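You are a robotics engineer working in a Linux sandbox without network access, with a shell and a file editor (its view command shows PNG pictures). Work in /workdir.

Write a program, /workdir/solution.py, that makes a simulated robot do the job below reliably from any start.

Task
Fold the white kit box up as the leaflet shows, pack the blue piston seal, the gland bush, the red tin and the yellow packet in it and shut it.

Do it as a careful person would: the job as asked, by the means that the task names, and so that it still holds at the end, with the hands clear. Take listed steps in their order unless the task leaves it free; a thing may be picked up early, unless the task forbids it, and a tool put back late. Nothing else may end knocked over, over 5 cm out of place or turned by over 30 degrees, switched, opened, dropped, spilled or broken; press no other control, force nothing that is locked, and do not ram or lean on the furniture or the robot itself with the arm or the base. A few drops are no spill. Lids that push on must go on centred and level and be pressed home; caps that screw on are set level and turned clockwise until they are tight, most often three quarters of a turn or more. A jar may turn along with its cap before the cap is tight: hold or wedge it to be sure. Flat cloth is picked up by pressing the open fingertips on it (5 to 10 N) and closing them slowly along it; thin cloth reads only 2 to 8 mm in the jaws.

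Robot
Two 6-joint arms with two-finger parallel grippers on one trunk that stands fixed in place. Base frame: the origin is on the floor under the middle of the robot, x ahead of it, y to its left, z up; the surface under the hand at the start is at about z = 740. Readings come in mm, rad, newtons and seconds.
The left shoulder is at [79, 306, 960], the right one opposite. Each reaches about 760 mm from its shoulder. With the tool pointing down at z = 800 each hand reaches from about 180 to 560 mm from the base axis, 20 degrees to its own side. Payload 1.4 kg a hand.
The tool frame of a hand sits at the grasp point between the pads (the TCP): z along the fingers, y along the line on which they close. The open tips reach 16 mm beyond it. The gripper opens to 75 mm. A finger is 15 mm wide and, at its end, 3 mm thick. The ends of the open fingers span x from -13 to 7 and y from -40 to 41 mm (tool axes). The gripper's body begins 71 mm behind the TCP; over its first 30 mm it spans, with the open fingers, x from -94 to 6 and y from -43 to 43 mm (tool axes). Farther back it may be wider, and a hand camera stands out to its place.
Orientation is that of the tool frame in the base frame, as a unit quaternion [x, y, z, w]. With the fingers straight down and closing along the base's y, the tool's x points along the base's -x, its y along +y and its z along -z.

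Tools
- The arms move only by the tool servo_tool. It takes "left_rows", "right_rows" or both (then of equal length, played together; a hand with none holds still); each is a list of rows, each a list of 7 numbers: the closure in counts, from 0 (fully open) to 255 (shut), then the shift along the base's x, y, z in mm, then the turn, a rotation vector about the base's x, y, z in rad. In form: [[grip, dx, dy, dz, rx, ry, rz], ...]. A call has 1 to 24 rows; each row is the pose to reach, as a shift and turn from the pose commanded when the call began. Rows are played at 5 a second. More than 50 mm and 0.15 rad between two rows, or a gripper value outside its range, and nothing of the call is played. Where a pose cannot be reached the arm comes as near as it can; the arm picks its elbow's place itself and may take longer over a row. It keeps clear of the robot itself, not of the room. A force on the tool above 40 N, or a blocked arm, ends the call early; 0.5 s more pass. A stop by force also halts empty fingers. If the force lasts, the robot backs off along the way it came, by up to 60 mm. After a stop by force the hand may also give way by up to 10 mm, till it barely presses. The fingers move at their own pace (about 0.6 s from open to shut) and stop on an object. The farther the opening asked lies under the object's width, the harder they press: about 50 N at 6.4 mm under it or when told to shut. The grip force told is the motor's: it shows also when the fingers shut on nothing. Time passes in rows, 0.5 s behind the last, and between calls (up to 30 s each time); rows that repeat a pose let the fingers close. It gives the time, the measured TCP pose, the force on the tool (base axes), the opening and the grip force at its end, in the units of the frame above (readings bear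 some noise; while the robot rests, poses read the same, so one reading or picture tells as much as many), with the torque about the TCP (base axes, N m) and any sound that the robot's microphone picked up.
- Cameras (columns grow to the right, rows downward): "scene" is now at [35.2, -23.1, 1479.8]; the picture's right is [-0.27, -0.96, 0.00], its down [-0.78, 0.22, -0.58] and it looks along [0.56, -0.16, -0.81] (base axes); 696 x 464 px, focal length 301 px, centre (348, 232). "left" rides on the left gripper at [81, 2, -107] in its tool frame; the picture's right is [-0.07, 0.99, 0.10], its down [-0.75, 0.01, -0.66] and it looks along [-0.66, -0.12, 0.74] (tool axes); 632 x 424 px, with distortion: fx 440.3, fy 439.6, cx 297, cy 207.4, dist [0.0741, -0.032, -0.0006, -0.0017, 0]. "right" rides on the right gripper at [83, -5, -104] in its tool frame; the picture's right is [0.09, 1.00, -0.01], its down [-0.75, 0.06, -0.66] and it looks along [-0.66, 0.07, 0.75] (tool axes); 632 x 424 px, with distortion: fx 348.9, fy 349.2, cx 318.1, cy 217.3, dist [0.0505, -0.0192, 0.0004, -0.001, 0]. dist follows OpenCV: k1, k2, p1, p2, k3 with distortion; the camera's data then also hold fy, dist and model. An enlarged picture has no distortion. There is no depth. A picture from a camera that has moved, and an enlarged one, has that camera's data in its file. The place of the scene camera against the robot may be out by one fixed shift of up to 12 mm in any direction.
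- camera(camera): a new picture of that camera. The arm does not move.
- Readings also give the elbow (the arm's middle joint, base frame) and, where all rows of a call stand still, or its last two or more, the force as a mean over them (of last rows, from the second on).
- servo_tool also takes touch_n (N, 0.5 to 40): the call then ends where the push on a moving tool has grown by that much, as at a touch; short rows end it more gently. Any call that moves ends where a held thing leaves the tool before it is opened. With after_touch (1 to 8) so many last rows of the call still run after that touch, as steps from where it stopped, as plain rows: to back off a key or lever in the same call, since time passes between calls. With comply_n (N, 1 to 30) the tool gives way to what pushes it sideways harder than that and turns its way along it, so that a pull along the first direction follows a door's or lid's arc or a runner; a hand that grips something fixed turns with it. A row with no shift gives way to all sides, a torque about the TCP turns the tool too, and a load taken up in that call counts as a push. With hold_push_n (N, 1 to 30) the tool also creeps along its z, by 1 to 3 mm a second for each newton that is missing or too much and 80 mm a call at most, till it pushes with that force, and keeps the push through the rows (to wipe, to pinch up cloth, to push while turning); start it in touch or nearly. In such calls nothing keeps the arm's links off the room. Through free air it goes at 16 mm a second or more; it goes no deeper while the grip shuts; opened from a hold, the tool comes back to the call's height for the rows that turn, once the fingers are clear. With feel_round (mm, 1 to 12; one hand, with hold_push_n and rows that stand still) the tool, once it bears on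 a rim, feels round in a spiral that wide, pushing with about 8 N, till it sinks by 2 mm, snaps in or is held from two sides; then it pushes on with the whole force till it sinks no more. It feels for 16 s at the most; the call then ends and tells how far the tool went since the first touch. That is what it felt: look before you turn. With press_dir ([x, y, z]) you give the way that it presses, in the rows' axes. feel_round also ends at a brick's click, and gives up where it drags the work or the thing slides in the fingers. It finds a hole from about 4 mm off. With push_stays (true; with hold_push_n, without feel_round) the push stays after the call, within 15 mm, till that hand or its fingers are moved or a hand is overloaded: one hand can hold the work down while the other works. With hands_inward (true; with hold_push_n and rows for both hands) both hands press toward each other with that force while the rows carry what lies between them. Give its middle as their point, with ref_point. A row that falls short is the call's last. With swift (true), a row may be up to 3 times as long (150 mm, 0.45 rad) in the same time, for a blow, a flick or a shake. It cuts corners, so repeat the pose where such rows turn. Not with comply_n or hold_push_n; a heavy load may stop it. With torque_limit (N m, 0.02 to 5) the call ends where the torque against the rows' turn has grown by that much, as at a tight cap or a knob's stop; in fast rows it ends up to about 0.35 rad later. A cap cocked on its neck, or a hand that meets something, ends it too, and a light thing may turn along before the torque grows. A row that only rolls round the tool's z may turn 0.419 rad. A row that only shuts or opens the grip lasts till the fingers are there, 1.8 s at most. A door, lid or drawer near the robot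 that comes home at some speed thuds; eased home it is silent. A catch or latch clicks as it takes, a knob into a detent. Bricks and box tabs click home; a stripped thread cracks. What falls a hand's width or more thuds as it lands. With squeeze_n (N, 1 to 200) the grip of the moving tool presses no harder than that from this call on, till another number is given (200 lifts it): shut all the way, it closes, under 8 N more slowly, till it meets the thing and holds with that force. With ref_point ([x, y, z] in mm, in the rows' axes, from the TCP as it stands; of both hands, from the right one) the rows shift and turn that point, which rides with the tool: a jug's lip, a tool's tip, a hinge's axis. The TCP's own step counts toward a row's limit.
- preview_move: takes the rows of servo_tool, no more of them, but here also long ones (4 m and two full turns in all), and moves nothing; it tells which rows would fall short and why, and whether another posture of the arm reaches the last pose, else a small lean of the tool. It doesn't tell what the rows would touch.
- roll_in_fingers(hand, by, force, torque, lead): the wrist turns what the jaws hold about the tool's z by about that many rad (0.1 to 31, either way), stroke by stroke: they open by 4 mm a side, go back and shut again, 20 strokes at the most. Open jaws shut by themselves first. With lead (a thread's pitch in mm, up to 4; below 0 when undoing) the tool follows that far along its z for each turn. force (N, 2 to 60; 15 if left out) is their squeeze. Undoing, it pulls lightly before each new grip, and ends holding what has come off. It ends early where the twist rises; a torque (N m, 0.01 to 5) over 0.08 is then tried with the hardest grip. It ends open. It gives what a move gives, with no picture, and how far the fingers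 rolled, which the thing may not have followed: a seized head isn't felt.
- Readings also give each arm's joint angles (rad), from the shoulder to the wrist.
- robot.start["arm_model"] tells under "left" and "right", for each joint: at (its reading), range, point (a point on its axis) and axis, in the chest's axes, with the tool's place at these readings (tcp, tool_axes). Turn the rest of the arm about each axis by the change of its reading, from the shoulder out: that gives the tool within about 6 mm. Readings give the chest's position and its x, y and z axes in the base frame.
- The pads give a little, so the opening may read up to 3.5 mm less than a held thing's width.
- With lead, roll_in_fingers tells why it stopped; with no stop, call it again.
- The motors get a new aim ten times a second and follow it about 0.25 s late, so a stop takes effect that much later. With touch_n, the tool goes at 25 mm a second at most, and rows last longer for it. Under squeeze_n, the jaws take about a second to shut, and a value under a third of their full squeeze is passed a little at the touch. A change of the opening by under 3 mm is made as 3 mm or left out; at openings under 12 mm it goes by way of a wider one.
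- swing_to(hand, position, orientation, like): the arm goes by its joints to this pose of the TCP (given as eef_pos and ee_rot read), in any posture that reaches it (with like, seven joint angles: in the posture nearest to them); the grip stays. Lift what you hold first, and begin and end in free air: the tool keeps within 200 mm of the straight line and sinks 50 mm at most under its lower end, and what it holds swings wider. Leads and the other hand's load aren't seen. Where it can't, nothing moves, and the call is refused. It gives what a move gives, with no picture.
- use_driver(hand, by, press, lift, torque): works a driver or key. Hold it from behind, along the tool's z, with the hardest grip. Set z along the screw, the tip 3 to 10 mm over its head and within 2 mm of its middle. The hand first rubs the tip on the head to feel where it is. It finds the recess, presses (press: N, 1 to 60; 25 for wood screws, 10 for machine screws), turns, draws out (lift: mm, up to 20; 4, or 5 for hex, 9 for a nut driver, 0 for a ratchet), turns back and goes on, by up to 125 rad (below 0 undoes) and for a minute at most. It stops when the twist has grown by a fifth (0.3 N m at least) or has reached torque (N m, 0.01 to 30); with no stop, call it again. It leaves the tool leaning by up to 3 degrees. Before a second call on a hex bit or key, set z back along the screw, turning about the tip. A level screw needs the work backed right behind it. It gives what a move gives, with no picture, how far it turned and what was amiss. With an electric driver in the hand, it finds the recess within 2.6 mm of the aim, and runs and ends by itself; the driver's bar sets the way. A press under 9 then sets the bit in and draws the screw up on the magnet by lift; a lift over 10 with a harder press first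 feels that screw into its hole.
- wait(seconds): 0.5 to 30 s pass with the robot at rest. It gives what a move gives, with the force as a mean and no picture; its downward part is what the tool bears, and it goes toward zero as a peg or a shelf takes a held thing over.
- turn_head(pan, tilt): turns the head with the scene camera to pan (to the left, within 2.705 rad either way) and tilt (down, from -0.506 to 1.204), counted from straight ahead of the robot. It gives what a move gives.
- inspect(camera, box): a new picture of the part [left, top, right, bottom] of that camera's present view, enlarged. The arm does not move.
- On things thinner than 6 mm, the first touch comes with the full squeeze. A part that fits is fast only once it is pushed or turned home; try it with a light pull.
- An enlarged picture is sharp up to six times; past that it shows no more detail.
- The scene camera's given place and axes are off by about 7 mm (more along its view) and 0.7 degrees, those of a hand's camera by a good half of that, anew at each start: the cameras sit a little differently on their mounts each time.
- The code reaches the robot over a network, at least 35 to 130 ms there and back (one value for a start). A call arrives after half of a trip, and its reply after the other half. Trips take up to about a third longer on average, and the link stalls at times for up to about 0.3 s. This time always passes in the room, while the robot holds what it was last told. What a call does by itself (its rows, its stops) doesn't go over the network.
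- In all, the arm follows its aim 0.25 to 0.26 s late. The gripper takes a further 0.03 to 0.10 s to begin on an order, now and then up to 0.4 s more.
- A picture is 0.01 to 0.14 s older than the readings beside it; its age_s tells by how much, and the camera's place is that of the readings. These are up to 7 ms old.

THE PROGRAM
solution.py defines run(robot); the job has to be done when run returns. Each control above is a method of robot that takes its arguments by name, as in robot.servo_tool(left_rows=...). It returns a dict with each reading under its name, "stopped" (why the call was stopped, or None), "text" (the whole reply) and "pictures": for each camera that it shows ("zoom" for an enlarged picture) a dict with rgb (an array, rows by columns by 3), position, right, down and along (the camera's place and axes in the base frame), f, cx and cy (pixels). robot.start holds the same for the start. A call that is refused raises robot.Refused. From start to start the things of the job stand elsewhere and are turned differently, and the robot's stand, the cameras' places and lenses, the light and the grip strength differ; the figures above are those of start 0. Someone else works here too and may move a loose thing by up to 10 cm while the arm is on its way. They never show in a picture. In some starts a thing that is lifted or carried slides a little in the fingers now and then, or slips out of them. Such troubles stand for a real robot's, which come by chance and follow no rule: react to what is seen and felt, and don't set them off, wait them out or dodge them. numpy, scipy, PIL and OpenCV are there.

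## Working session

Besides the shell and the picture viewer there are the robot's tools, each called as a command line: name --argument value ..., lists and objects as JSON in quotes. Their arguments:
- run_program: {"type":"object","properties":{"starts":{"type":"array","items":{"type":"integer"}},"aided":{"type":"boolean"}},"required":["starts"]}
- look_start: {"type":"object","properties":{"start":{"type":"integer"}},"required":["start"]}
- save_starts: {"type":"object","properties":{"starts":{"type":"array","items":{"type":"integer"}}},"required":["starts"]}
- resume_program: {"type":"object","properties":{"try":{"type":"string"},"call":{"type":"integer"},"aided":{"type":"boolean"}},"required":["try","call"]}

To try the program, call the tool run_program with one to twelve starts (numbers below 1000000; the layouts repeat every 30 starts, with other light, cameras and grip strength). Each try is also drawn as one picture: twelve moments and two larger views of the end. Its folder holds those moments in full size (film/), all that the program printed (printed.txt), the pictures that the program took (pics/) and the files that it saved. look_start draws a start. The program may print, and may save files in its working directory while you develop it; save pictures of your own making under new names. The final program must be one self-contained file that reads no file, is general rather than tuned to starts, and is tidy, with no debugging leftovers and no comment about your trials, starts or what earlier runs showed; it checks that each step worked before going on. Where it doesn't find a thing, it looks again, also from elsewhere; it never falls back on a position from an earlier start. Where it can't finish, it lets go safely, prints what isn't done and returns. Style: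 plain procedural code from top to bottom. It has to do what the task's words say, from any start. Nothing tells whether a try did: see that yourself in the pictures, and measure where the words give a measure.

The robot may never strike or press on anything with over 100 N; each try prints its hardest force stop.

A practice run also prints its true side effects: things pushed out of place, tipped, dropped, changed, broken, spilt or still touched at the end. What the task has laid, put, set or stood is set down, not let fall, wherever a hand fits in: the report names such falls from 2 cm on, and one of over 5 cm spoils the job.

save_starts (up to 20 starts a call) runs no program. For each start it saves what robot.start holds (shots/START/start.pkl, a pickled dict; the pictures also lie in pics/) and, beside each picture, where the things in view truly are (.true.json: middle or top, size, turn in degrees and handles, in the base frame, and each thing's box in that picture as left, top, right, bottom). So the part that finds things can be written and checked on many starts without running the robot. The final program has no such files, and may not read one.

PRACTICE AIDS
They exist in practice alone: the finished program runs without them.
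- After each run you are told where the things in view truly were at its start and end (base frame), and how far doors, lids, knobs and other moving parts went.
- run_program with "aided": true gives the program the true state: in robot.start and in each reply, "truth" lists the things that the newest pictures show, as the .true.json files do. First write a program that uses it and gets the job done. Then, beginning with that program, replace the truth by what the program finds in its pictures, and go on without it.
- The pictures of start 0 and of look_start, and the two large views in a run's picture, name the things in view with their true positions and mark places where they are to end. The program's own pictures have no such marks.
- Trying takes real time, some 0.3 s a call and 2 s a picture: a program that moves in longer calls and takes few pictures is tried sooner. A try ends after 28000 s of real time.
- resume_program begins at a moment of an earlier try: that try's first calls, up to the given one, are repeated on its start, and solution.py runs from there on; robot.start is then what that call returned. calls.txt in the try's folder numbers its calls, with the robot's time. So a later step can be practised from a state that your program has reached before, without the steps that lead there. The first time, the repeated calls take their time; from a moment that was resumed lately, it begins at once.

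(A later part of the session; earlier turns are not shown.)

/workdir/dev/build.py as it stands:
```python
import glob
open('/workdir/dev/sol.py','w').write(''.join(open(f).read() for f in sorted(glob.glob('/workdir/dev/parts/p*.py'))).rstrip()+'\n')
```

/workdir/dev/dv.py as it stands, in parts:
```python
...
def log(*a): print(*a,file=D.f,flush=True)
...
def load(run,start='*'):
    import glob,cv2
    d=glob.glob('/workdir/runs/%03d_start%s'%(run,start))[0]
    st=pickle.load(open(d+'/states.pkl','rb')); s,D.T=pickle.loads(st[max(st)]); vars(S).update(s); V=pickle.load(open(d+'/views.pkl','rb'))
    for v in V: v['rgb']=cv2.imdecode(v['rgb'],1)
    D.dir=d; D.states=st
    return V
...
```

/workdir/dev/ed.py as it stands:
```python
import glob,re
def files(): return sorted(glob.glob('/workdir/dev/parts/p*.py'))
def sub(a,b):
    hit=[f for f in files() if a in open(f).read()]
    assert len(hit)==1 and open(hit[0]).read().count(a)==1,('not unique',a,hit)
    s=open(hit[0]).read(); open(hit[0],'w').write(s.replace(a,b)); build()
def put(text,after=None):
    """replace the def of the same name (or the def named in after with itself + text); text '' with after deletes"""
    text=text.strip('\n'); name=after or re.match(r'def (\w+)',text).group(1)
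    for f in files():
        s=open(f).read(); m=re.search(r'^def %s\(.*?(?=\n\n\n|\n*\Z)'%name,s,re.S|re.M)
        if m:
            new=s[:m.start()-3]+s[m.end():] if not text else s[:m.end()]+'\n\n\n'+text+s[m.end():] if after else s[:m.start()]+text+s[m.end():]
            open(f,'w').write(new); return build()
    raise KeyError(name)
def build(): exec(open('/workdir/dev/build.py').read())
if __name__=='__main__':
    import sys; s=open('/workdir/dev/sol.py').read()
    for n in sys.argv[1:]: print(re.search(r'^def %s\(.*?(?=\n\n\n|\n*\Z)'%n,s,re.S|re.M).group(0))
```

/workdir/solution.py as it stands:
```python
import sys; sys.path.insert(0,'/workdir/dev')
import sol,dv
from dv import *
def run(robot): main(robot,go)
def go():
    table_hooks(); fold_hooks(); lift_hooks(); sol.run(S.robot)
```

```bash
cd /workdir && python3 dev/lg.py 89
```

```text
== start22 place [420 -40 -99]; D; T; D; ^29; 127:L9; ^75; 145:L56; ^27; 210:R9; ^46; 230:R44; 
  Traceback (most recent call last):
 ; 
    File "/workdir/dev/dv.py", line 61, in main
 ; 
      try: go()
 ; 
           ~~^^
 ; 
    File "solution.py", line 6, in go
 ; 
      table_hooks(); fold_hooks(); lift_hooks(); sol.run(S.robot)
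 ; 
                                                 ~~~~~~~^^^^^^^^^
 ; 
    File "/workdir/dev/sol.py", line 1861, in run
 ; 
      fold_box()
 ; 
      ~~~~~~~~^^
 ; 
    File "/workdir/dev/sol.py", line 1801, in fold_box
 ; 
      put_front_up(-1)
 ; 
      ~~~~~~~~~~~~^^^^
 ; 
    File "/workdir/dev/sol.py", line 1739, in put_front_up
 ; 
      attempt(crease_top, s) if angle("front") > 33 else attempt(lift_front, s, inward)
 ; 
                                                         ~~~~~~~^^^^^^^^^^^^^^^^^^^^^^^
 ; 
    File "/workdir/dev/sol.py", line 1682, in attempt
 ; 
      action(*arguments)
 ; 
      ~~~~~~^^^^^^^^^^^^
 ; 
    File "/workdir/dev/sol.py", line 1360, in lift_front
 ; 
      fold = lift_edge(s, (s * 14, -74, 0), (0, -1, 0), 93.5, (s, 0, 0), angle("front"), inward, lean=9)
 ; 
    File "/workdir/dev/dv.py", line 38, in g
 ; 
      if before: before(*a,**k)
 ; 
                 ~~~~~~^^^^^^^^
 ; 
  TypeError: lift_hooks.<locals>.pre() got an unexpected keyword argument 'lean'
 ; 315 end real341 t291 [424 -34 -99 0]
== start23 place [430 0 -96]; g42; g41; T; T; T; D; ^45; 217:L19; ^61; 280:R42; 314:R90 RF-40 RB-40; 
  Traceback (most recent call last):
 ; 
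    File "/workdir/dev/dv.py", line 61, in main
 ; 
      try: go()
 ; 
           ~~^^
 ; 
    File "solution.py", line 6, in go
 ; 
      table_hooks(); fold_hooks(); lift_hooks(); sol.run(S.robot)
 ; 
                                                 ~~~~~~~^^^^^^^^^
 ; 
    File "/workdir/dev/sol.py", line 1861, in run
 ; 
      fold_box()
 ; 
      ~~~~~~~~^^
 ; 
    File "/workdir/dev/sol.py", line 1801, in fold_box
 ; 
      put_front_up(-1)
 ; 
      ~~~~~~~~~~~~^^^^
 ; 
    File "/workdir/dev/sol.py", line 1739, in put_front_up
 ; 
      attempt(crease_top, s) if angle("front") > 33 else attempt(lift_front, s, inward)
 ; 
                                                         ~~~~~~~^^^^^^^^^^^^^^^^^^^^^^^
 ; 
    File "/workdir/dev/sol.py", line 1682, in attempt
 ; 
      action(*arguments)
 ; 
      ~~~~~~^^^^^^^^^^^^
 ; 
    File "/workdir/dev/sol.py", line 1360, in lift_front
 ; 
      fold = lift_edge(s, (s * 14, -74, 0), (0, -1, 0), 93.5, (s, 0, 0), angle("front"), inward, lean=9)
 ; 
    File "/workdir/dev/dv.py", line 38, in g
 ; 
      if before: before(*a,**k)
 ; 
                 ~~~~~~^^^^^^^^
 ; 
  TypeError: lift_hooks.<locals>.pre() got an unexpected keyword argument 'lean'
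 ; 365 end real350 t313 [428 -14 -96 0]
== start24 place [452 10 -93]; g39; g42; D; T; g42; g42; D; D; T; D; ^23; 330:L7; ^109; 350:L58; ^24; 413:R9; ^39; 431:R17; 
  Traceback (most recent call last):
 ; 
    File "/workdir/dev/dv.py", line 61, in main
 ; 
      try: go()
 ; 
           ~~^^
 ; 
    File "solution.py", line 6, in go
 ; 
      table_hooks(); fold_hooks(); lift_hooks(); sol.run(S.robot)
 ; 
                                                 ~~~~~~~^^^^^^^^^
 ; 
    File "/workdir/dev/sol.py", line 1861, in run
 ; 
      fold_box()
 ; 
      ~~~~~~~~^^
 ; 
    File "/workdir/dev/sol.py", line 1801, in fold_box
 ; 
      put_front_up(-1)
 ; 
      ~~~~~~~~~~~~^^^^
 ; 
    File "/workdir/dev/sol.py", line 1739, in put_front_up
 ; 
      attempt(crease_top, s) if angle("front") > 33 else attempt(lift_front, s, inward)
 ; 
                                                         ~~~~~~~^^^^^^^^^^^^^^^^^^^^^^^
 ; 
    File "/workdir/dev/sol.py", line 1682, in attempt
 ; 
      action(*arguments)
 ; 
      ~~~~~~^^^^^^^^^^^^
 ; 
    File "/workdir/dev/sol.py", line 1360, in lift_front
 ; 
      fold = lift_edge(s, (s * 14, -74, 0), (0, -1, 0), 93.5, (s, 0, 0), angle("front"), inward, lean=9)
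 ; 
    File "/workdir/dev/dv.py", line 38, in g
 ; 
      if before: before(*a,**k)
 ; 
                 ~~~~~~^^^^^^^^
 ; 
  TypeError: lift_hooks.<locals>.pre() got an unexpected keyword argument 'lean'
 ; 516 end real499 t486 [450 12 -92 0]
== start26 place [430 -10 -96]; g40; g38; g42; D; T; D; ^47; 248:L33; ^11; 305:R0; ^44; 325:R19; 
  Traceback (most recent call last):
 ; 
    File "/workdir/dev/dv.py", line 61, in main
 ; 
      try: go()
 ; 
           ~~^^
 ; 
    File "solution.py", line 6, in go
 ; 
      table_hooks(); fold_hooks(); lift_hooks(); sol.run(S.robot)
 ; 
                                                 ~~~~~~~^^^^^^^^^
 ; 
    File "/workdir/dev/sol.py", line 1861, in run
 ; 
      fold_box()
 ; 
      ~~~~~~~~^^
 ; 
    File "/workdir/dev/sol.py", line 1801, in fold_box
 ; 
      put_front_up(-1)
 ; 
      ~~~~~~~~~~~~^^^^
 ; 
    File "/workdir/dev/sol.py", line 1739, in put_front_up
 ; 
      attempt(crease_top, s) if angle("front") > 33 else attempt(lift_front, s, inward)
 ; 
                                                         ~~~~~~~^^^^^^^^^^^^^^^^^^^^^^^
 ; 
    File "/workdir/dev/sol.py", line 1682, in attempt
 ; 
      action(*arguments)
 ; 
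      ~~~~~~^^^^^^^^^^^^
 ; 
    File "/workdir/dev/sol.py", line 1360, in lift_front
 ; 
      fold = lift_edge(s, (s * 14, -74, 0), (0, -1, 0), 93.5, (s, 0, 0), angle("front"), inward, lean=9)
 ; 
    File "/workdir/dev/dv.py", line 38, in g
 ; 
      if before: before(*a,**k)
 ; 
                 ~~~~~~^^^^^^^^
 ; 
  TypeError: lift_hooks.<locals>.pre() got an unexpected keyword argument 'lean'
 ; 410 end real372 t342 [430 -7 -93 0]
== start27 place [430 0 -96]; 
  16 unsteady 1 0.94
 ; g44; g48; D; ^24; 177:L9; ^60; 195:L49; ^26; 258:R8; ^36; 276:R16; 310:R91 RF-40 RB-40; 
  Traceback (most recent call last):
 ; 
    File "/workdir/dev/dv.py", line 61, in main
 ; 
      try: go()
 ; 
           ~~^^
 ; 
    File "solution.py", line 6, in go
 ; 
      table_hooks(); fold_hooks(); lift_hooks(); sol.run(S.robot)
 ; 
                                                 ~~~~~~~^^^^^^^^^
 ; 
    File "/workdir/dev/sol.py", line 1861, in run
 ; 
      fold_box()
 ; 
      ~~~~~~~~^^
 ; 
    File "/workdir/dev/sol.py", line 1801, in fold_box
 ; 
      put_front_up(-1)
 ; 
      ~~~~~~~~~~~~^^^^
 ; 
    File "/workdir/dev/sol.py", line 1739, in put_front_up
 ; 
      attempt(crease_top, s) if angle("front") > 33 else attempt(lift_front, s, inward)
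 ; 
                                                         ~~~~~~~^^^^^^^^^^^^^^^^^^^^^^^
 ; 
    File "/workdir/dev/sol.py", line 1682, in attempt
 ; 
      action(*arguments)
 ; 
      ~~~~~~^^^^^^^^^^^^
 ; 
    File "/workdir/dev/sol.py", line 1360, in lift_front
 ; 
      fold = lift_edge(s, (s * 14, -74, 0), (0, -1, 0), 93.5, (s, 0, 0), angle("front"), inward, lean=9)
 ; 
    File "/workdir/dev/dv.py", line 38, in g
 ; 
      if before: before(*a,**k)
 ; 
                 ~~~~~~^^^^^^^^
 ; 
  TypeError: lift_hooks.<locals>.pre() got an unexpected keyword argument 'lean'
 ; 361 end real389 t335 [430 1 -93 0]
== start28 place [440 60 -99]; g42; g37; 
  PRINT advance_blank: the gland bush is not in the jaws
 ; T; g48; D; D; T; D; ^17; 300:L9; ^46; 316:L39; ^29; 379:R9; ^42; 395:R17; 
  Traceback (most recent call last):
 ; 
    File "/workdir/dev/dv.py", line 61, in main
 ; 
      try: go()
 ; 
           ~~^^
 ; 
    File "solution.py", line 6, in go
 ; 
      table_hooks(); fold_hooks(); lift_hooks(); sol.run(S.robot)
 ; 
                                                 ~~~~~~~^^^^^^^^^
 ; 
    File "/workdir/dev/sol.py", line 1861, in run
 ; 
      fold_box()
 ; 
      ~~~~~~~~^^
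 ; 
    File "/workdir/dev/sol.py", line 1801, in fold_box
 ; 
      put_front_up(-1)
 ; 
      ~~~~~~~~~~~~^^^^
 ; 
    File "/workdir/dev/sol.py", line 1739, in put_front_up
 ; 
      attempt(crease_top, s) if angle("front") > 33 else attempt(lift_front, s, inward)
 ; 
                                                         ~~~~~~~^^^^^^^^^^^^^^^^^^^^^^^
 ; 
    File "/workdir/dev/sol.py", line 1682, in attempt
 ; 
      action(*arguments)
 ; 
      ~~~~~~^^^^^^^^^^^^
 ; 
    File "/workdir/dev/sol.py", line 1360, in lift_front
 ; 
      fold = lift_edge(s, (s * 14, -74, 0), (0, -1, 0), 93.5, (s, 0, 0), angle("front"), inward, lean=9)
 ; 
    File "/workdir/dev/dv.py", line 38, in g
 ; 
      if before: before(*a,**k)
 ; 
                 ~~~~~~^^^^^^^^
 ; 
  TypeError: lift_hooks.<locals>.pre() got an unexpected keyword argument 'lean'
 ; 480 end real448 t425 [447 58 -102 0]
== start29 place [430 0 -96]; 
  20 unsteady 1 0.90
 ; g42; g46; D; ^38; 179:L16; ^18; 238:R4; ^39; 264:R16; 298:R91 RF-40 RB-33/-40; 
  Traceback (most recent call last):
 ; 
    File "/workdir/dev/dv.py", line 61, in main
 ; 
      try: go()
 ; 
           ~~^^
 ; 
    File "solution.py", line 6, in go
 ; 
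      table_hooks(); fold_hooks(); lift_hooks(); sol.run(S.robot)
 ; 
                                                 ~~~~~~~^^^^^^^^^
 ; 
    File "/workdir/dev/sol.py", line 1861, in run
 ; 
      fold_box()
 ; 
      ~~~~~~~~^^
 ; 
    File "/workdir/dev/sol.py", line 1801, in fold_box
 ; 
      put_front_up(-1)
 ; 
      ~~~~~~~~~~~~^^^^
 ; 
    File "/workdir/dev/sol.py", line 1739, in put_front_up
 ; 
      attempt(crease_top, s) if angle("front") > 33 else attempt(lift_front, s, inward)
 ; 
                                                         ~~~~~~~^^^^^^^^^^^^^^^^^^^^^^^
 ; 
    File "/workdir/dev/sol.py", line 1682, in attempt
 ; 
      action(*arguments)
 ; 
      ~~~~~~^^^^^^^^^^^^
 ; 
    File "/workdir/dev/sol.py", line 1360, in lift_front
 ; 
      fold = lift_edge(s, (s * 14, -74, 0), (0, -1, 0), 93.5, (s, 0, 0), angle("front"), inward, lean=9)
 ; 
    File "/workdir/dev/dv.py", line 38, in g
 ; 
      if before: before(*a,**k)
 ; 
                 ~~~~~~^^^^^^^^
 ; 
  TypeError: lift_hooks.<locals>.pre() got an unexpected keyword argument 'lean'
 ; 349 end real356 t310 [432 -1 -93 0]
== start33 place [420 -110 -96]; g45; g41; g40; T; T; ^19; 240:L4; ^72; 260:L59; ^28; 317:R9; ^38; 333:R15; 
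  Traceback (most recent call last):
 ; 
    File "/workdir/dev/dv.py", line 61, in main
 ; 
      try: go()
 ; 
           ~~^^
 ; 
    File "solution.py", line 6, in go
 ; 
      table_hooks(); fold_hooks(); lift_hooks(); sol.run(S.robot)
 ; 
                                                 ~~~~~~~^^^^^^^^^
 ; 
    File "/workdir/dev/sol.py", line 1861, in run
 ; 
      fold_box()
 ; 
      ~~~~~~~~^^
 ; 
    File "/workdir/dev/sol.py", line 1801, in fold_box
 ; 
      put_front_up(-1)
 ; 
      ~~~~~~~~~~~~^^^^
 ; 
    File "/workdir/dev/sol.py", line 1739, in put_front_up
 ; 
      attempt(crease_top, s) if angle("front") > 33 else attempt(lift_front, s, inward)
 ; 
                                                         ~~~~~~~^^^^^^^^^^^^^^^^^^^^^^^
 ; 
    File "/workdir/dev/sol.py", line 1682, in attempt
 ; 
      action(*arguments)
 ; 
      ~~~~~~^^^^^^^^^^^^
 ; 
    File "/workdir/dev/sol.py", line 1360, in lift_front
 ; 
      fold = lift_edge(s, (s * 14, -74, 0), (0, -1, 0), 93.5, (s, 0, 0), angle("front"), inward, lean=9)
 ; 
    File "/workdir/dev/dv.py", line 38, in g
 ; 
      if before: before(*a,**k)
 ; 
                 ~~~~~~^^^^^^^^
 ; 
  TypeError: lift_hooks.<locals>.pre() got an unexpected keyword argument 'lean'
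 ; 416 end real383 t348 [421 -113 -95 0]
== start39 place [430 0 -96]; 
  20 unsteady 1 0.91
 ; g38; g47; T; D; T; D; ^24; 221:L6; ^78; 243:L50; ^15; 302:R3; ^72; 322:R57; 
  Traceback (most recent call last):
 ; 
    File "/workdir/dev/dv.py", line 61, in main
 ; 
      try: go()
 ; 
           ~~^^
 ; 
    File "solution.py", line 6, in go
 ; 
      table_hooks(); fold_hooks(); lift_hooks(); sol.run(S.robot)
 ; 
                                                 ~~~~~~~^^^^^^^^^
 ; 
    File "/workdir/dev/sol.py", line 1861, in run
 ; 
      fold_box()
 ; 
      ~~~~~~~~^^
 ; 
    File "/workdir/dev/sol.py", line 1801, in fold_box
 ; 
      put_front_up(-1)
 ; 
      ~~~~~~~~~~~~^^^^
 ; 
    File "/workdir/dev/sol.py", line 1739, in put_front_up
 ; 
      attempt(crease_top, s) if angle("front") > 33 else attempt(lift_front, s, inward)
 ; 
                                                         ~~~~~~~^^^^^^^^^^^^^^^^^^^^^^^
 ; 
    File "/workdir/dev/sol.py", line 1682, in attempt
 ; 
      action(*arguments)
 ; 
      ~~~~~~^^^^^^^^^^^^
 ; 
    File "/workdir/dev/sol.py", line 1360, in lift_front
 ; 
      fold = lift_edge(s, (s * 14, -74, 0), (0, -1, 0), 93.5, (s, 0, 0), angle("front"), inward, lean=9)
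 ; 
    File "/workdir/dev/dv.py", line 38, in g
 ; 
      if before: before(*a,**k)
 ; 
                 ~~~~~~^^^^^^^^
 ; 
  TypeError: lift_hooks.<locals>.pre() got an unexpected keyword argument 'lean'
 ; 407 end real396 t341 [425 7 -96 0]
== start43 place [430 0 -96]; 
  PRINT advance_blank: the blue piston seal is not in the jaws
 ; g50; D; T; D; ^27; 203:L9; ^40; 221:L17; ^21; 278:R10; ^39; 298:R16; 
  Traceback (most recent call last):
 ; 
    File "/workdir/dev/dv.py", line 61, in main
 ; 
      try: go()
 ; 
           ~~^^
 ; 
    File "solution.py", line 6, in go
 ; 
      table_hooks(); fold_hooks(); lift_hooks(); sol.run(S.robot)
 ; 
                                                 ~~~~~~~^^^^^^^^^
 ; 
    File "/workdir/dev/sol.py", line 1861, in run
 ; 
      fold_box()
 ; 
      ~~~~~~~~^^
 ; 
    File "/workdir/dev/sol.py", line 1801, in fold_box
 ; 
      put_front_up(-1)
 ; 
      ~~~~~~~~~~~~^^^^
 ; 
    File "/workdir/dev/sol.py", line 1739, in put_front_up
 ; 
      attempt(crease_top, s) if angle("front") > 33 else attempt(lift_front, s, inward)
 ; 
                                                         ~~~~~~~^^^^^^^^^^^^^^^^^^^^^^^
 ; 
    File "/workdir/dev/sol.py", line 1682, in attempt
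 ; 
      action(*arguments)
 ; 
      ~~~~~~^^^^^^^^^^^^
 ; 
    File "/workdir/dev/sol.py", line 1360, in lift_front
 ; 
      fold = lift_edge(s, (s * 14, -74, 0), (0, -1, 0), 93.5, (s, 0, 0), angle("front"), inward, lean=9)
 ; 
    File "/workdir/dev/dv.py", line 38, in g
 ; 
      if before: before(*a,**k)
 ; 
                 ~~~~~~^^^^^^^^
 ; 
  TypeError: lift_hooks.<locals>.pre() got an unexpected keyword argument 'lean'
 ; 381 end real370 t334 [430 7 -95 0]
== start44 place [420 10 -96]; g38; g48; g46; D; T; D; D; ^28; 278:L8; ^37; 296:L15; ^25; 359:R8; ^37; 377:R19; 
  Traceback (most recent call last):
 ; 
    File "/workdir/dev/dv.py", line 61, in main
 ; 
      try: go()
 ; 
           ~~^^
 ; 
    File "solution.py", line 6, in go
 ; 
      table_hooks(); fold_hooks(); lift_hooks(); sol.run(S.robot)
 ; 
                                                 ~~~~~~~^^^^^^^^^
 ; 
    File "/workdir/dev/sol.py", line 1861, in run
 ; 
      fold_box()
 ; 
      ~~~~~~~~^^
 ; 
    File "/workdir/dev/sol.py", line 1801, in fold_box
 ; 
      put_front_up(-1)
 ; 
      ~~~~~~~~~~~~^^^^
 ; 
    File "/workdir/dev/sol.py", line 1739, in put_front_up
 ; 
      attempt(crease_top, s) if angle("front") > 33 else attempt(lift_front, s, inward)
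 ; 
                                                         ~~~~~~~^^^^^^^^^^^^^^^^^^^^^^^
 ; 
    File "/workdir/dev/sol.py", line 1682, in attempt
 ; 
      action(*arguments)
 ; 
      ~~~~~~^^^^^^^^^^^^
 ; 
    File "/workdir/dev/sol.py", line 1360, in lift_front
 ; 
      fold = lift_edge(s, (s * 14, -74, 0), (0, -1, 0), 93.5, (s, 0, 0), angle("front"), inward, lean=9)
 ; 
    File "/workdir/dev/dv.py", line 38, in g
 ; 
      if before: before(*a,**k)
 ; 
                 ~~~~~~^^^^^^^^
 ; 
  TypeError: lift_hooks.<locals>.pre() got an unexpected keyword argument 'lean'
 ; 462 end real426 t398 [428 17 -99 0]
== start48 place [430 -130 -102]; g39; T; 
  STOP 81 stopped in row 10 (right hand): the force on the tool passed its limit at 40 N 
 ; advance_blank:; D; ^35; 165:L19; ^24; 222:R7; ^40; 242:R20; 276:R90 RF-40 RB-40; 
  Traceback (most recent call last):
 ; 
    File "/workdir/dev/dv.py", line 61, in main
 ; 
      try: go()
 ; 
           ~~^^
 ; 
    File "solution.py", line 6, in go
 ; 
      table_hooks(); fold_hooks(); lift_hooks(); sol.run(S.robot)
 ; 
                                                 ~~~~~~~^^^^^^^^^
 ; 
    File "/workdir/dev/sol.py", line 1861, in run
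 ; 
      fold_box()
 ; 
      ~~~~~~~~^^
 ; 
    File "/workdir/dev/sol.py", line 1801, in fold_box
 ; 
      put_front_up(-1)
 ; 
      ~~~~~~~~~~~~^^^^
 ; 
    File "/workdir/dev/sol.py", line 1739, in put_front_up
 ; 
      attempt(crease_top, s) if angle("front") > 33 else attempt(lift_front, s, inward)
 ; 
                                                         ~~~~~~~^^^^^^^^^^^^^^^^^^^^^^^
 ; 
    File "/workdir/dev/sol.py", line 1682, in attempt
 ; 
      action(*arguments)
 ; 
      ~~~~~~^^^^^^^^^^^^
 ; 
    File "/workdir/dev/sol.py", line 1360, in lift_front
 ; 
      fold = lift_edge(s, (s * 14, -74, 0), (0, -1, 0), 93.5, (s, 0, 0), angle("front"), inward, lean=9)
 ; 
    File "/workdir/dev/dv.py", line 38, in g
 ; 
      if before: before(*a,**k)
 ; 
                 ~~~~~~^^^^^^^^
 ; 
  TypeError: lift_hooks.<locals>.pre() got an unexpected keyword argument 'lean'
 ; 327 end real328 t291 [431 -131 -105 0]
```

```bash
cd /workdir && ls dev dev/parts && cat dev/dv.py
```

```text
dev:
H.npy
__pycache__
au.py
build.py
bx.py
col.py
dr.py
dry.py
dv.py
ed.py
ev.py
full.py
hh.py
hs.py
kin.py
lay.py
leaf.pkl
lf.py
lg.py
mo.py
mont.py
old_roll.txt
opt.py
parts
pk.py
ra.py
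res.py
rl.py
shape.py
sol.py
st.py
tops.pkl
v.py
vis0.py
vp.py
vv.py

dev/parts:
p1.py
p2.py
p3.py
p4.py
p5.py
p6.py
p7.py
p8.py
p9.py
"""dev wrapper: logging, truth, state dumps"""
import sys,pickle,time,traceback,copy,os
import numpy as np
import sol
from sol import S
np.set_printoptions(precision=1,suppress=True,linewidth=220)
class D: n=0; T={}; fresh={}; views=[]; states={}; f=None; dry=False; last={}; pics=[]; hist=[]
SH={'left side':('side',-1),'right side':('side',1),'left front ear':('front ear',-1),'right front ear':('front ear',1),'left back ear':('back ear',-1),'right back ear':('back ear',1),'front wall':'front','wall top':'top','inner wall':'inner','back wall':'back','lid':'lid','left lid wing':('wing',-1),'right lid wing':('wing',1),'lid flap':'flap'}
AB=dict(zip(SH,'L R LF RF LB RB F T I B Lid LW RW Fl'.split()))
def log(*a): print(*a,file=D.f,flush=True)
def truth(r):
    for t in r.get('truth',[]): k=t['name'].replace('white kit box','').strip(); D.T[k]=t; D.fresh[k]=D.n
def dump(): return pickle.dumps(({k:(light(v) if k=='overview' else v) for k,v in vars(S).items() if k!='robot'},D.T))
def light(v): return {k:x for k,x in v.items() if k!='channels' and not isinstance(k,tuple)}
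class Rob:
    def __init__(s,r): s.r=r; s.start=r.start; s.Refused=getattr(r,'Refused',Exception)
    def __getattr__(s,name):
        def f(**k):
            D.n+=1; r=getattr(s.r,name)(**k); truth(r)
            if r['stopped']: log('STOP',D.n,r['stopped'][:110])
            if 'left_eef_pos' not in r and 'heard' in r['text']: log('HEARD',D.n,name)
            if name=='preview_move':
                if 'every row' not in r['text']: log('SHORT',D.n,[x.name for x in traceback.extract_stack() if x.filename.endswith('sol.py') and x.name not in('go','move','call')][-1:],r['text'][0],r['text'].split('(',1)[-1][:90])
            elif name not in('camera','inspect'):
                D.hist.append((D.n,[x.name for x in traceback.extract_stack() if x.filename.endswith(('sol.py','solution.py'))][1:-2],{a:b for a,b in r.items() if a not in('pictures','text')}))
                for l in r['text'].split('\n'):
                    if l and not l.startswith(('stopped','t:','left_','right_','chest','head','left joints allow','stops so far','right joints allow')): log('NOTE',D.n,l[:160])
            return r
        return f
def tr():
    if '' not in D.T: return ''
    b=D.T['']; return '%s %s'%([int(round(x)) for x in b['centre'][:2]+[b['yaw'],b['tilt']]],' '.join('%s%d'%(a,round(D.T[k]['now'])) for k,a in AB.items() if k in D.T and abs(D.T[k]['now']-D.last.get(k,0))>1.5 and not D.last.update({k:D.T[k]['now']})))
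def show(tag,hs=()):
    log(D.n,tag,'t%.0f'%S.reply['t'],tr(),*['| %s e%s F%s g%.0f'%(sol.HAND[s][0],((sol.tip_now(s)-sol.aim(s)[0])@sol.spin(S.x[2])).round().astype(int),(sol.push_now(s)@sol.spin(S.x[2])).round().astype(int),sol.gap(s)) for s in hs])
def hook(name,after=None,before=None):
    f=getattr(sol,name)
    def g(*a,**k):
        if before: before(*a,**k)
        r=f(*a,**k)
        if after: after(r,*a,**k)
        return r
    g.__name__=f.__name__; setattr(sol,name,g)
def keep(v,*a,**k):
    import cv2
    D.views.append(dict(light(v),rgb=cv2.imencode('.png',v['rgb'])[1],n=D.n,x=S.x.copy(),T=copy.deepcopy(D.T))); v['rec']=D.views[-1]
def fitted(r,views,*a,**k):
    for v in views:
        if 'rec' in v: v['rec'].update(fit=r[0].copy(),share=r[2])
    D.share=r[2]
def mark(*a,**k):
    o=getattr(S,'overview',None)
    if o: o.pop('rec',0)
    D.states.setdefault(D.n,dump())
def main(robot,go,state=None):
    D.f=open('log.txt','w'); t=time.time(); R=Rob(robot)
    hook('take',keep); hook('refine',fitted)
    if state:
        D.n=state[1]; s,D.T=pickle.loads(pickle.load(open(f'/workdir/runs/{state[0]}/states.pkl','rb'))[state[1]]); vars(S).update(s); S.robot=R
    else: sol.begin(R)
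    truth(robot.start)
    try: go()
    except sol.Stuck as e: log('STUCK',e,[x.name for x in traceback.extract_tb(e.__traceback__) if x.name!='g'][2:])
    except Exception: log(traceback.format_exc())
    finally:
        mark(); show('end real%.0f'%(time.time()-t))
        for k in ('views','states','hist'): pickle.dump(getattr(D,k),open(k+'.pkl','wb'))
def load(run,start='*'):
    import glob,cv2
    d=glob.glob('/workdir/runs/%03d_start%s'%(run,start))[0]
    st=pickle.load(open(d+'/states.pkl','rb')); s,D.T=pickle.loads(st[max(st)]); vars(S).update(s); V=pickle.load(open(d+'/views.pkl','rb'))
    for v in V: v['rgb']=cv2.imdecode(v['rgb'],1)
    D.dir=d; D.states=st
    return V
def draw(v,x=None):
    import cv2
    x=v.get('fit',v['x']) if x is None else x; im=v['rgb'].copy(); eye,R=sol.camera_pose(v,x); k,P,n,c=sol.visible_edges(v,x,eye,R)
    for u,cr in zip(sol.project(v,eye,R,P),sol.EDGES[k,5]): cv2.circle(im,(int(u[0]+.5),int(u[1]+.5)),1,(0,0,255) if cr else (255,0,0),-1)
    return im
def tp(name):
    t=D.T.get(name); return np.array(t['centre'][:2]+[t['yaw']]) if t else np.zeros(3)
def gauge():
    b=D.T.get(''); return S.x[:4]-(b['centre'][:2]+[b['yaw'],b['foot_top_z'][0]]) if b else S.x[:4]
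def table_hooks():
    hook('steady',lambda r,v:None if r else log(D.n,'unsteady',v['side'],'%.2f'%D.share))
    hook('see_blank',lambda r:log(D.n,'blank %.2f'%D.share,S.x[:3]))
    hook('find_parts',lambda r,n:log(D.n,'place',S.place,[(k[0],(S.parts[k][:2]-tp(k)[:2]).round().tolist(),round(S.parts[k][-1],1).item()) for k in n]))
    hook('look_closely',lambda r,s,k:log(D.n,'close',k[0],S.parts[k][:2]-D.p[:2],S.parts[k][2:].round(2).tolist()),lambda s,k:setattr(D,'p',S.parts[k].copy()))
    hook('pick',lambda r,s,*a:show('pick',[s]))
    hook('put',lambda r,s,k,*a:log(D.n,'put',S.parts[k],tp(k)))
    hook('slide',lambda r,g,e:log(D.n,'slide',e and e[1],g[-1]))
    for n in ('make_room','calibrate'): hook(n,lambda r,n=n:(mark(),log(D.n,n,'t%.0f'%S.reply['t'],gauge())))
def look_after(r,*ch,**k):
    out=[]; bad=False; names=[c[0] for c in ch]
    for t,nm in SH.items():
        e=sol.angle(nm)
        if t in D.T and D.n-D.fresh.get(t,0)<3:
            v=D.T[t]['now']
            if nm in names or abs(e-v)>6: out.append('%s%d/%d'%(AB[t],round(e),round(v)))
            if D.fix and abs(e-v)>12: S.x[sol.FOLD[nm]]=v; out[-1]+='!'
        elif nm in names: out.append('%s%d/?'%(AB[t],round(e)))
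    log(D.n,'look t%.0f %.2f'%(S.reply['t'],D.share),gauge()[:3],*out,*(['rock%d/%d'%(S.x[4],D.T['']['tilt'])] if S.x[4] or D.T.get('',{}).get('tilt') else [])); mark()
D.fix=False
def fold_hooks():
    hook('look',look_after); sol.print=lambda *a:log('PRINT',*a)
    for n in ('crease_top','roll_front','tip_box','raise_lid','twist_wings','twist_flap','shut_lid'): hook(n,lambda r,s,*a,n=n:show(n,[s]))
D.looks=[]
_fh=fold_hooks
def fold_hooks():
    _fh(); hook('look',None,lambda *a,**k:(D.looks.append((D.n,a,k,S.x.copy())),pickle.dump(D.looks,open('looks.pkl','wb'))))
def lift_hooks():
    o=[]
    def rec(r,s,*p,**k):
        if len(p[-1])>3 and p[-1][2]==44: o.append('/'.join('%.0f'%D.T[n]['now'] for n in D.w if n in D.T))
    def pre(s,crease,*a): D.w=['front wall','wall top','inner wall'] if crease[1] else [sol.HAND[s]+' side']; o.clear()
    hook('go',rec); hook('lift_edge',lambda r,*a:log('LIFT',a[-1],*o[2:]),pre)
```

```bash
cd /workdir && cat dev/full.py && cat dev/lg.py && cat dev/res.py && wc dev/sol.py
```

```text
import sys; sys.path.insert(0,'/workdir/dev')
import sol,dv
from dv import *
def run(robot): main(robot,go)
def go():
    table_hooks(); fold_hooks(); lift_hooks(); sol.run(S.robot)
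"""compact logs: lg.py run [starts] ; one line a start, anomalies only"""
import sys,glob,re
OPT=sys.argv; FULL='-f' in sys.argv; sys.argv=[a for a in sys.argv if a[0]!='-']
run=int(sys.argv[1]); ds=[f'/workdir/runs/{run:03d}_start{n}' for n in sys.argv[2:]] or sorted(glob.glob(f'/workdir/runs/{run:03d}_start*'))
for d in ds:
    o=[]; prev=[]
    for l in open(d+'/log.txt').read().split('\n'):
        w=l.split()
        if not w: continue
        sq=lambda t:re.sub(r'\[ ','[',re.sub(r'\s+',' ',re.sub(r'(\d)\.\d?(?=[ \]])',r'\1',t)))
        if w[0]=='STOP' and 'left the tool' in l: o.append(w[1]+'lt')
        elif 'click' in l and w[0]=='NOTE': o.append('click'*l.count('click'))
        elif len(w)>1 and w[1]=='look':
            rest=l.split(']',1)[1].split(); rest=[re.sub(r'(-?\d+)/(-?\d+)',lambda m:m.group(2) if abs(int(m.group(1))-int(m.group(2)))<7 else m.group(0),x) for x in rest]
            rest=[x for x in rest if x not in prev or '/' not in x]; prev=l.split()
            if rest: o.append(w[0]+':'+' '.join(rest)+(' '+w[3] if float(w[3])<.58 else ''))
        elif len(w)>1 and w[1] in('close','put','calibrate','make_room'): pass
        elif w[0]=='LIFT': o.append('^'+str(max(int(x.split('/')[0]) for x in w[2:])))
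        elif len(w)>1 and w[1]=='pick': o.append('pick'+w[-1])
        elif len(w)>1 and w[1]=='blank': o.append(sq('='+l[l.index('['):]))
        elif len(w)>1 and w[1] in('slide','place'): o.append(sq(l[l.index(' ')+1:l.index(']')+1]).replace('slide None','D').replace('slide','T'))
        elif len(w)>1 and w[1] in('crease_top','roll_front','tip_box','raise_lid','twist_wings','twist_flap','shut_lid','end'): o.append(re.sub(r' (L|R|LF|RF|LB|RB)(8[6-9]|9[0-2])\b','',sq(l.split('|')[0])).replace(',','').strip())
        elif w[0]=='PRINT' and 'stopped in row' in l: o.append(w[1])
        else: o.append('\n  '+l.split('(the readings')[0].split('Not done')[0][:150]+'\n ')
    o=[x for i,x in enumerate(o) if not(x.startswith(('\n','place','=')) and x in o[:i]) and not('SHORT' in x and 'SHORT' in o[i-1])]
    if not FULL: o=[x[0] if x[:2] in('D ','T ') else x for x in o if x[0]!='=']
    if '-v' not in OPT:
        ok=r'(\d+:(L|R)(8[7-9]|9\d) (.F-3\d .B-3\d|.F(89|9\d) .B(8[6-9]|9\d))|\d+ roll_front .* F(8[7-9]|90) T9\d I5\d|\d+:F89|\d+ tip_box .* 1[2-6]\].*|\d+ raise_lid .* B(8[5-9]|90) Lid\d RW\d|\d+ twist_wings .* B3\d Lid0 LW5\d RW(5\d|6[0-2])|\d+:B3\d LW5\d RW(5\d|6[0-2])|\d+ twist_flap .*Fl(5[6-9]|6\d)|\d+:B3\d Fl(5[6-9]|6\d)/\?|\d+:B3\d( rock3\d|/\?)?|\s*SHORT \d+ ..twist_flap.. r row 17.*\s*|\d+lt)$'
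        o=[x for x in o if not re.match(ok,x)]; o=[re.sub(r' rock3\d$','',x).replace('pickg','g') for x in o]
    print('==',d.split('_')[-1],'; '.join(o))
"""res.py run_start call 'code' : write a resume wrapper"""
import sys
open('/workdir/solution.py','w').write(f"""import sys; sys.path.insert(0,'/workdir/dev')
import sol,dv
from dv import *
def run(robot): main(robot,go,('{sys.argv[1]}',{sys.argv[2]}))
def go():
    table_hooks(); fold_hooks(); lift_hooks(); exec({sys.argv[3]!r},vars(sol))
""")
 1871 12377 84142 dev/sol.py
```

```bash
cd /workdir && sed -i 's/def pre(s,crease,\*a): /def pre(s,crease,*a,**k): /; s/hook(.lift_edge.,lambda r,\*a:log/hook("lift_edge",lambda r,*a,**k:log/' dev/dv.py && tail -4 dev/dv.py && python3 - <<'E'
s=open('/workdir/dev/dv.py').read()
s=s.replace("except Exception: log(traceback.format_exc())","except Exception as e: log('CRASH',repr(e)[:150],[(x.name,x.lineno) for x in traceback.extract_tb(e.__traceback__) if x.name!='g'][-3:])")
open('/workdir/dev/dv.py','w').write(s)
E
python3 dev/ed.py lift_edge lift_front put_front_up let_go shut_box shut_lid run; tail -3 runs/089_start22/log.txt | cut -c1-200; python3 -c "
import pickle
for n in (22,23,24): print(sorted(pickle.load(open('/workdir/runs/089_start%d/states.pkl'%n,'rb'))))"
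```

```text
    def rec(r,s,*p,**k):
        if len(p[-1])>3 and p[-1][2]==44: o.append('/'.join('%.0f'%D.T[n]['now'] for n in D.w if n in D.T))
    def pre(s,crease,*a,**k): D.w=['front wall','wall top','inner wall'] if crease[1] else [sol.HAND[s]+' side']; o.clear()
    hook('go',rec); hook("lift_edge",lambda r,*a,**k:log('LIFT',a[-1],*o[2:]),pre)
def lift_edge(s, crease, out, length, camera, fold, inward, lean=0):
    """Break a crease: press an open finger against the panel's cut edge and wipe that upward, step by step.

    Gives the angle reached, or None if the edge slipped off. Even then it stays a little raised, and holds better
    the next time.
    """
    def arc(a):
        return cs(a) * out + sn(a) * Z

    out = along(*out)
    R = axes(-arc(81) - sn(lean) * along(*camera), along(*camera))
    edge = at(*crease) - 22 * arc(-9) + length * arc(fold) - min(8, length * sn(fold)) * Z
    down = 3 * (length * sn(fold) < 8) * Z
    go(s, *rise(s), *[(edge + 11 * out + z * Z, R, 44) for z in (75, 20, 12, 6)], (edge + 7 * out, R),
       (edge + 7 * out, R, 44, -down))
    go(s, (edge, R, 44, -down - inward * arc(fold)))
    origin, upward = np.r_[tip_now(s)[:2], edge[2] + 2] - length * arc(fold), 180 / length
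    for _ in range(20):
        go(s, (origin + length * arc(fold), R, 44, upward * arc(fold + 90) - inward * arc(fold)), ramp=8)
        way = tip_now(s) - origin
        before, fold = fold, deg(np.arctan2(way[2], way @ out))
        upward += 1.5 * (length * sn(fold - before) < 3)
        if norm(way) < length - 12:
            return None
        if fold > 38:
            return fold
def lift_front(s, inward):
    """Lift the front panels by their edge and swing them upright, so that they spring back half way."""
    pin(-s, -s * 10, 20, 25, out=37, ahead=-2, turn=27, brace=(0, -3))
    fold = lift_edge(s, (s * 14, -74, 0), (0, -1, 0), 93.5, (s, 0, 0), angle("front"), inward, lean=9)
    if fold:
        go(s, *[(at(s * 14, -52 - 92 * cs(a), 92 * sn(a) - 2), tool([-s * sn(a / 4), sn(9), -1], [s, 0, 0]), 44,
                 2 * along(0, sn(a), cs(a)) + 4 * along(0, cs(a), -sn(a))) for a in np.linspace(fold, 92, 6)], speed=12)
    tip, R = tip_now(s) if fold else aim(s)[0], aim(s)[1]
    go(s, (tip + along(0, -5, 5), R), (tip + along(0, -20, 25), R), speed=15, ramp=6)
def put_front_up(s):
    """Break the front wall's lower and upper crease, in the order in which they give, and raise it."""
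    for inward in (11, 12, 13, 12, 14, 15) * 3:
        if angle("top") > 14:
            attempt(raise_front, s)
            look_at_front(s, ("front", 0, 80), ("top", 0, 55))
        else:
            attempt(crease_top, s) if angle("front") > 33 else attempt(lift_front, s, inward)
            look_at_front(s, ("front", -2, 55), ("top", -2, 55))
        if angle("top") > 14 and angle("front") > 28:
            return
    raise Stuck("the front wall does not stay up")
def let_go():
    """Set down what is held, open the jaws, draw them back and lift both hands."""
    for s in HAND:
        try:
            tip, R = aim(s)
            if S.held.pop(s, None) and gap(s) > 20:
                tip = above(*tip[:2], 8)
                go(s, (tip, R), speed=12)
            go(s, *[(tip, R, min(75, gap(s) + 14))] * 3, (tip - 40 * R[:, 2], R), speed=15, ramp=6, squeeze_n=200)
            go(s, *rise(s, 90), speed=15)
            command_afresh(s)
        except (Stuck, S.robot.Refused) as trouble:
            print("while letting go:", trouble)
def shut_box(s):
    look(("back", 15, 60), hands=HAND)
    for _ in range(3):
        attempt(shut_lid, s)
        S.x[FOLD["flap"]] = 86
        move({k: rise(k, 130) + [(at(k * 150, -20, z), tool(-Z, [k, -1, 0]), 75) for z in (130, 50)] for k in HAND})
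        if not fit_box([("back", 60, 100), ("lid", 30, 105)], HAND, [0], 24, 12, 4):
            look(("back", 25, 95), ("lid", 0, 100), ("flap", 10, 90), hands=HAND)
        if angle("back") + angle("lid") > 174:
            return
    raise Stuck("the lid does not stay shut")

# ---------------------------------------------------------------- the job
def shut_lid(s):
    """Bend the flap under against the other hand, lower it behind the front wall and press the lid home."""
    def against_stop(lid, y, lean, opening, push):
        """Gives how much nearer to each other the hands have come than they were aimed."""
        move({s: [at_corner(s, 90, lid, y, lean, opening, push)], -s: [(stop, R, 0, along(0, -push[0], 0))]}, speed=6)
        return (tip_now(s) - aim(s)[0] - tip_now(-s) + stop) @ along(0, 1, 0)

    swing_lid_over(s)
    stop, R = at(s * 18, 83, 37), tool([s * sn(42), -.08, -cs(42)], [-s, 0, 0])
    go(-s, *rise(-s, 110), (at(-s * 160, 115, 110), R, 0), (at(-s * 40, 115, 70), R), (at(s * 20, 110, 37), R), (stop, R),
       speed=25)
    for more in range(3):
        against_stop(62, 232, 0, 48, (0, -1.3))
        against_stop(64, 220, 1, 48, (3, -2))
        force = 7 + 1.5 * more
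        for lid, lean in [(67, 3), (71, 6), (75, 10), (81, 16)]:
            nearer = against_stop(lid, 208, lean, 48, (force, -3))
            if nearer > 32:
                raise Stuck("the flap gives way")
            force += (10 + 3 * more - nearer) / 4
        if tip_now(s)[2] < aim(s)[0][2] + 7:
            break
    else:
        raise Stuck("the flap does not go in")
    against_stop(81, 212, 12, 48, (0, -2.5))
    against_stop(83, 212, 0, 65, (0, -4))
    for force in (8, 16):
        move({s: [at_corner(s, 90, 90, 212, -3, 65, (0, -force))] * 2, -s: [(stop, R, 0, along(0, -force / 3, 0))]}, speed=6)
    go(-s, (at(s * 20, 110, 37), R), (at(-s * 160, 115, 150), R))
    go(s, *rise(s, 130))
def run(robot):
    begin(robot)
    left_to_do = ["fold the box", *[f"pack the {name}" for name in SPOTS], "shut the box"]
    try:
        survey()
        make_room()
        calibrate()
        fold_box()
        left_to_do.pop(0)
        for name in SPOTS:
            pack(name)
            left_to_do.pop(0)
        shut_box(-1)
        print("The box is folded, packed and shut.")
    except (Stuck, robot.Refused) as trouble:
        print(f"Gave up because {trouble}. Not done: {', '.join(left_to_do)}.")
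        let_go()
    attempt(clear_view, -1, 1)
TypeError: lift_hooks.<locals>.pre() got an unexpected keyword argument 'lean'

315 end real341 t291 [424, -34, -99, 0] L91 R90 LF91 RF90 LB90 RB90
[64, 100, 103, 127, 145, 181, 186, 210, 230, 264, 267, 287, 292, 312, 315]
[154, 190, 193, 217, 253, 258, 280, 314, 317, 337, 342, 362, 365]
[269, 305, 308, 330, 350, 386, 391, 413, 431, 465, 468, 488, 493, 513, 516]
```

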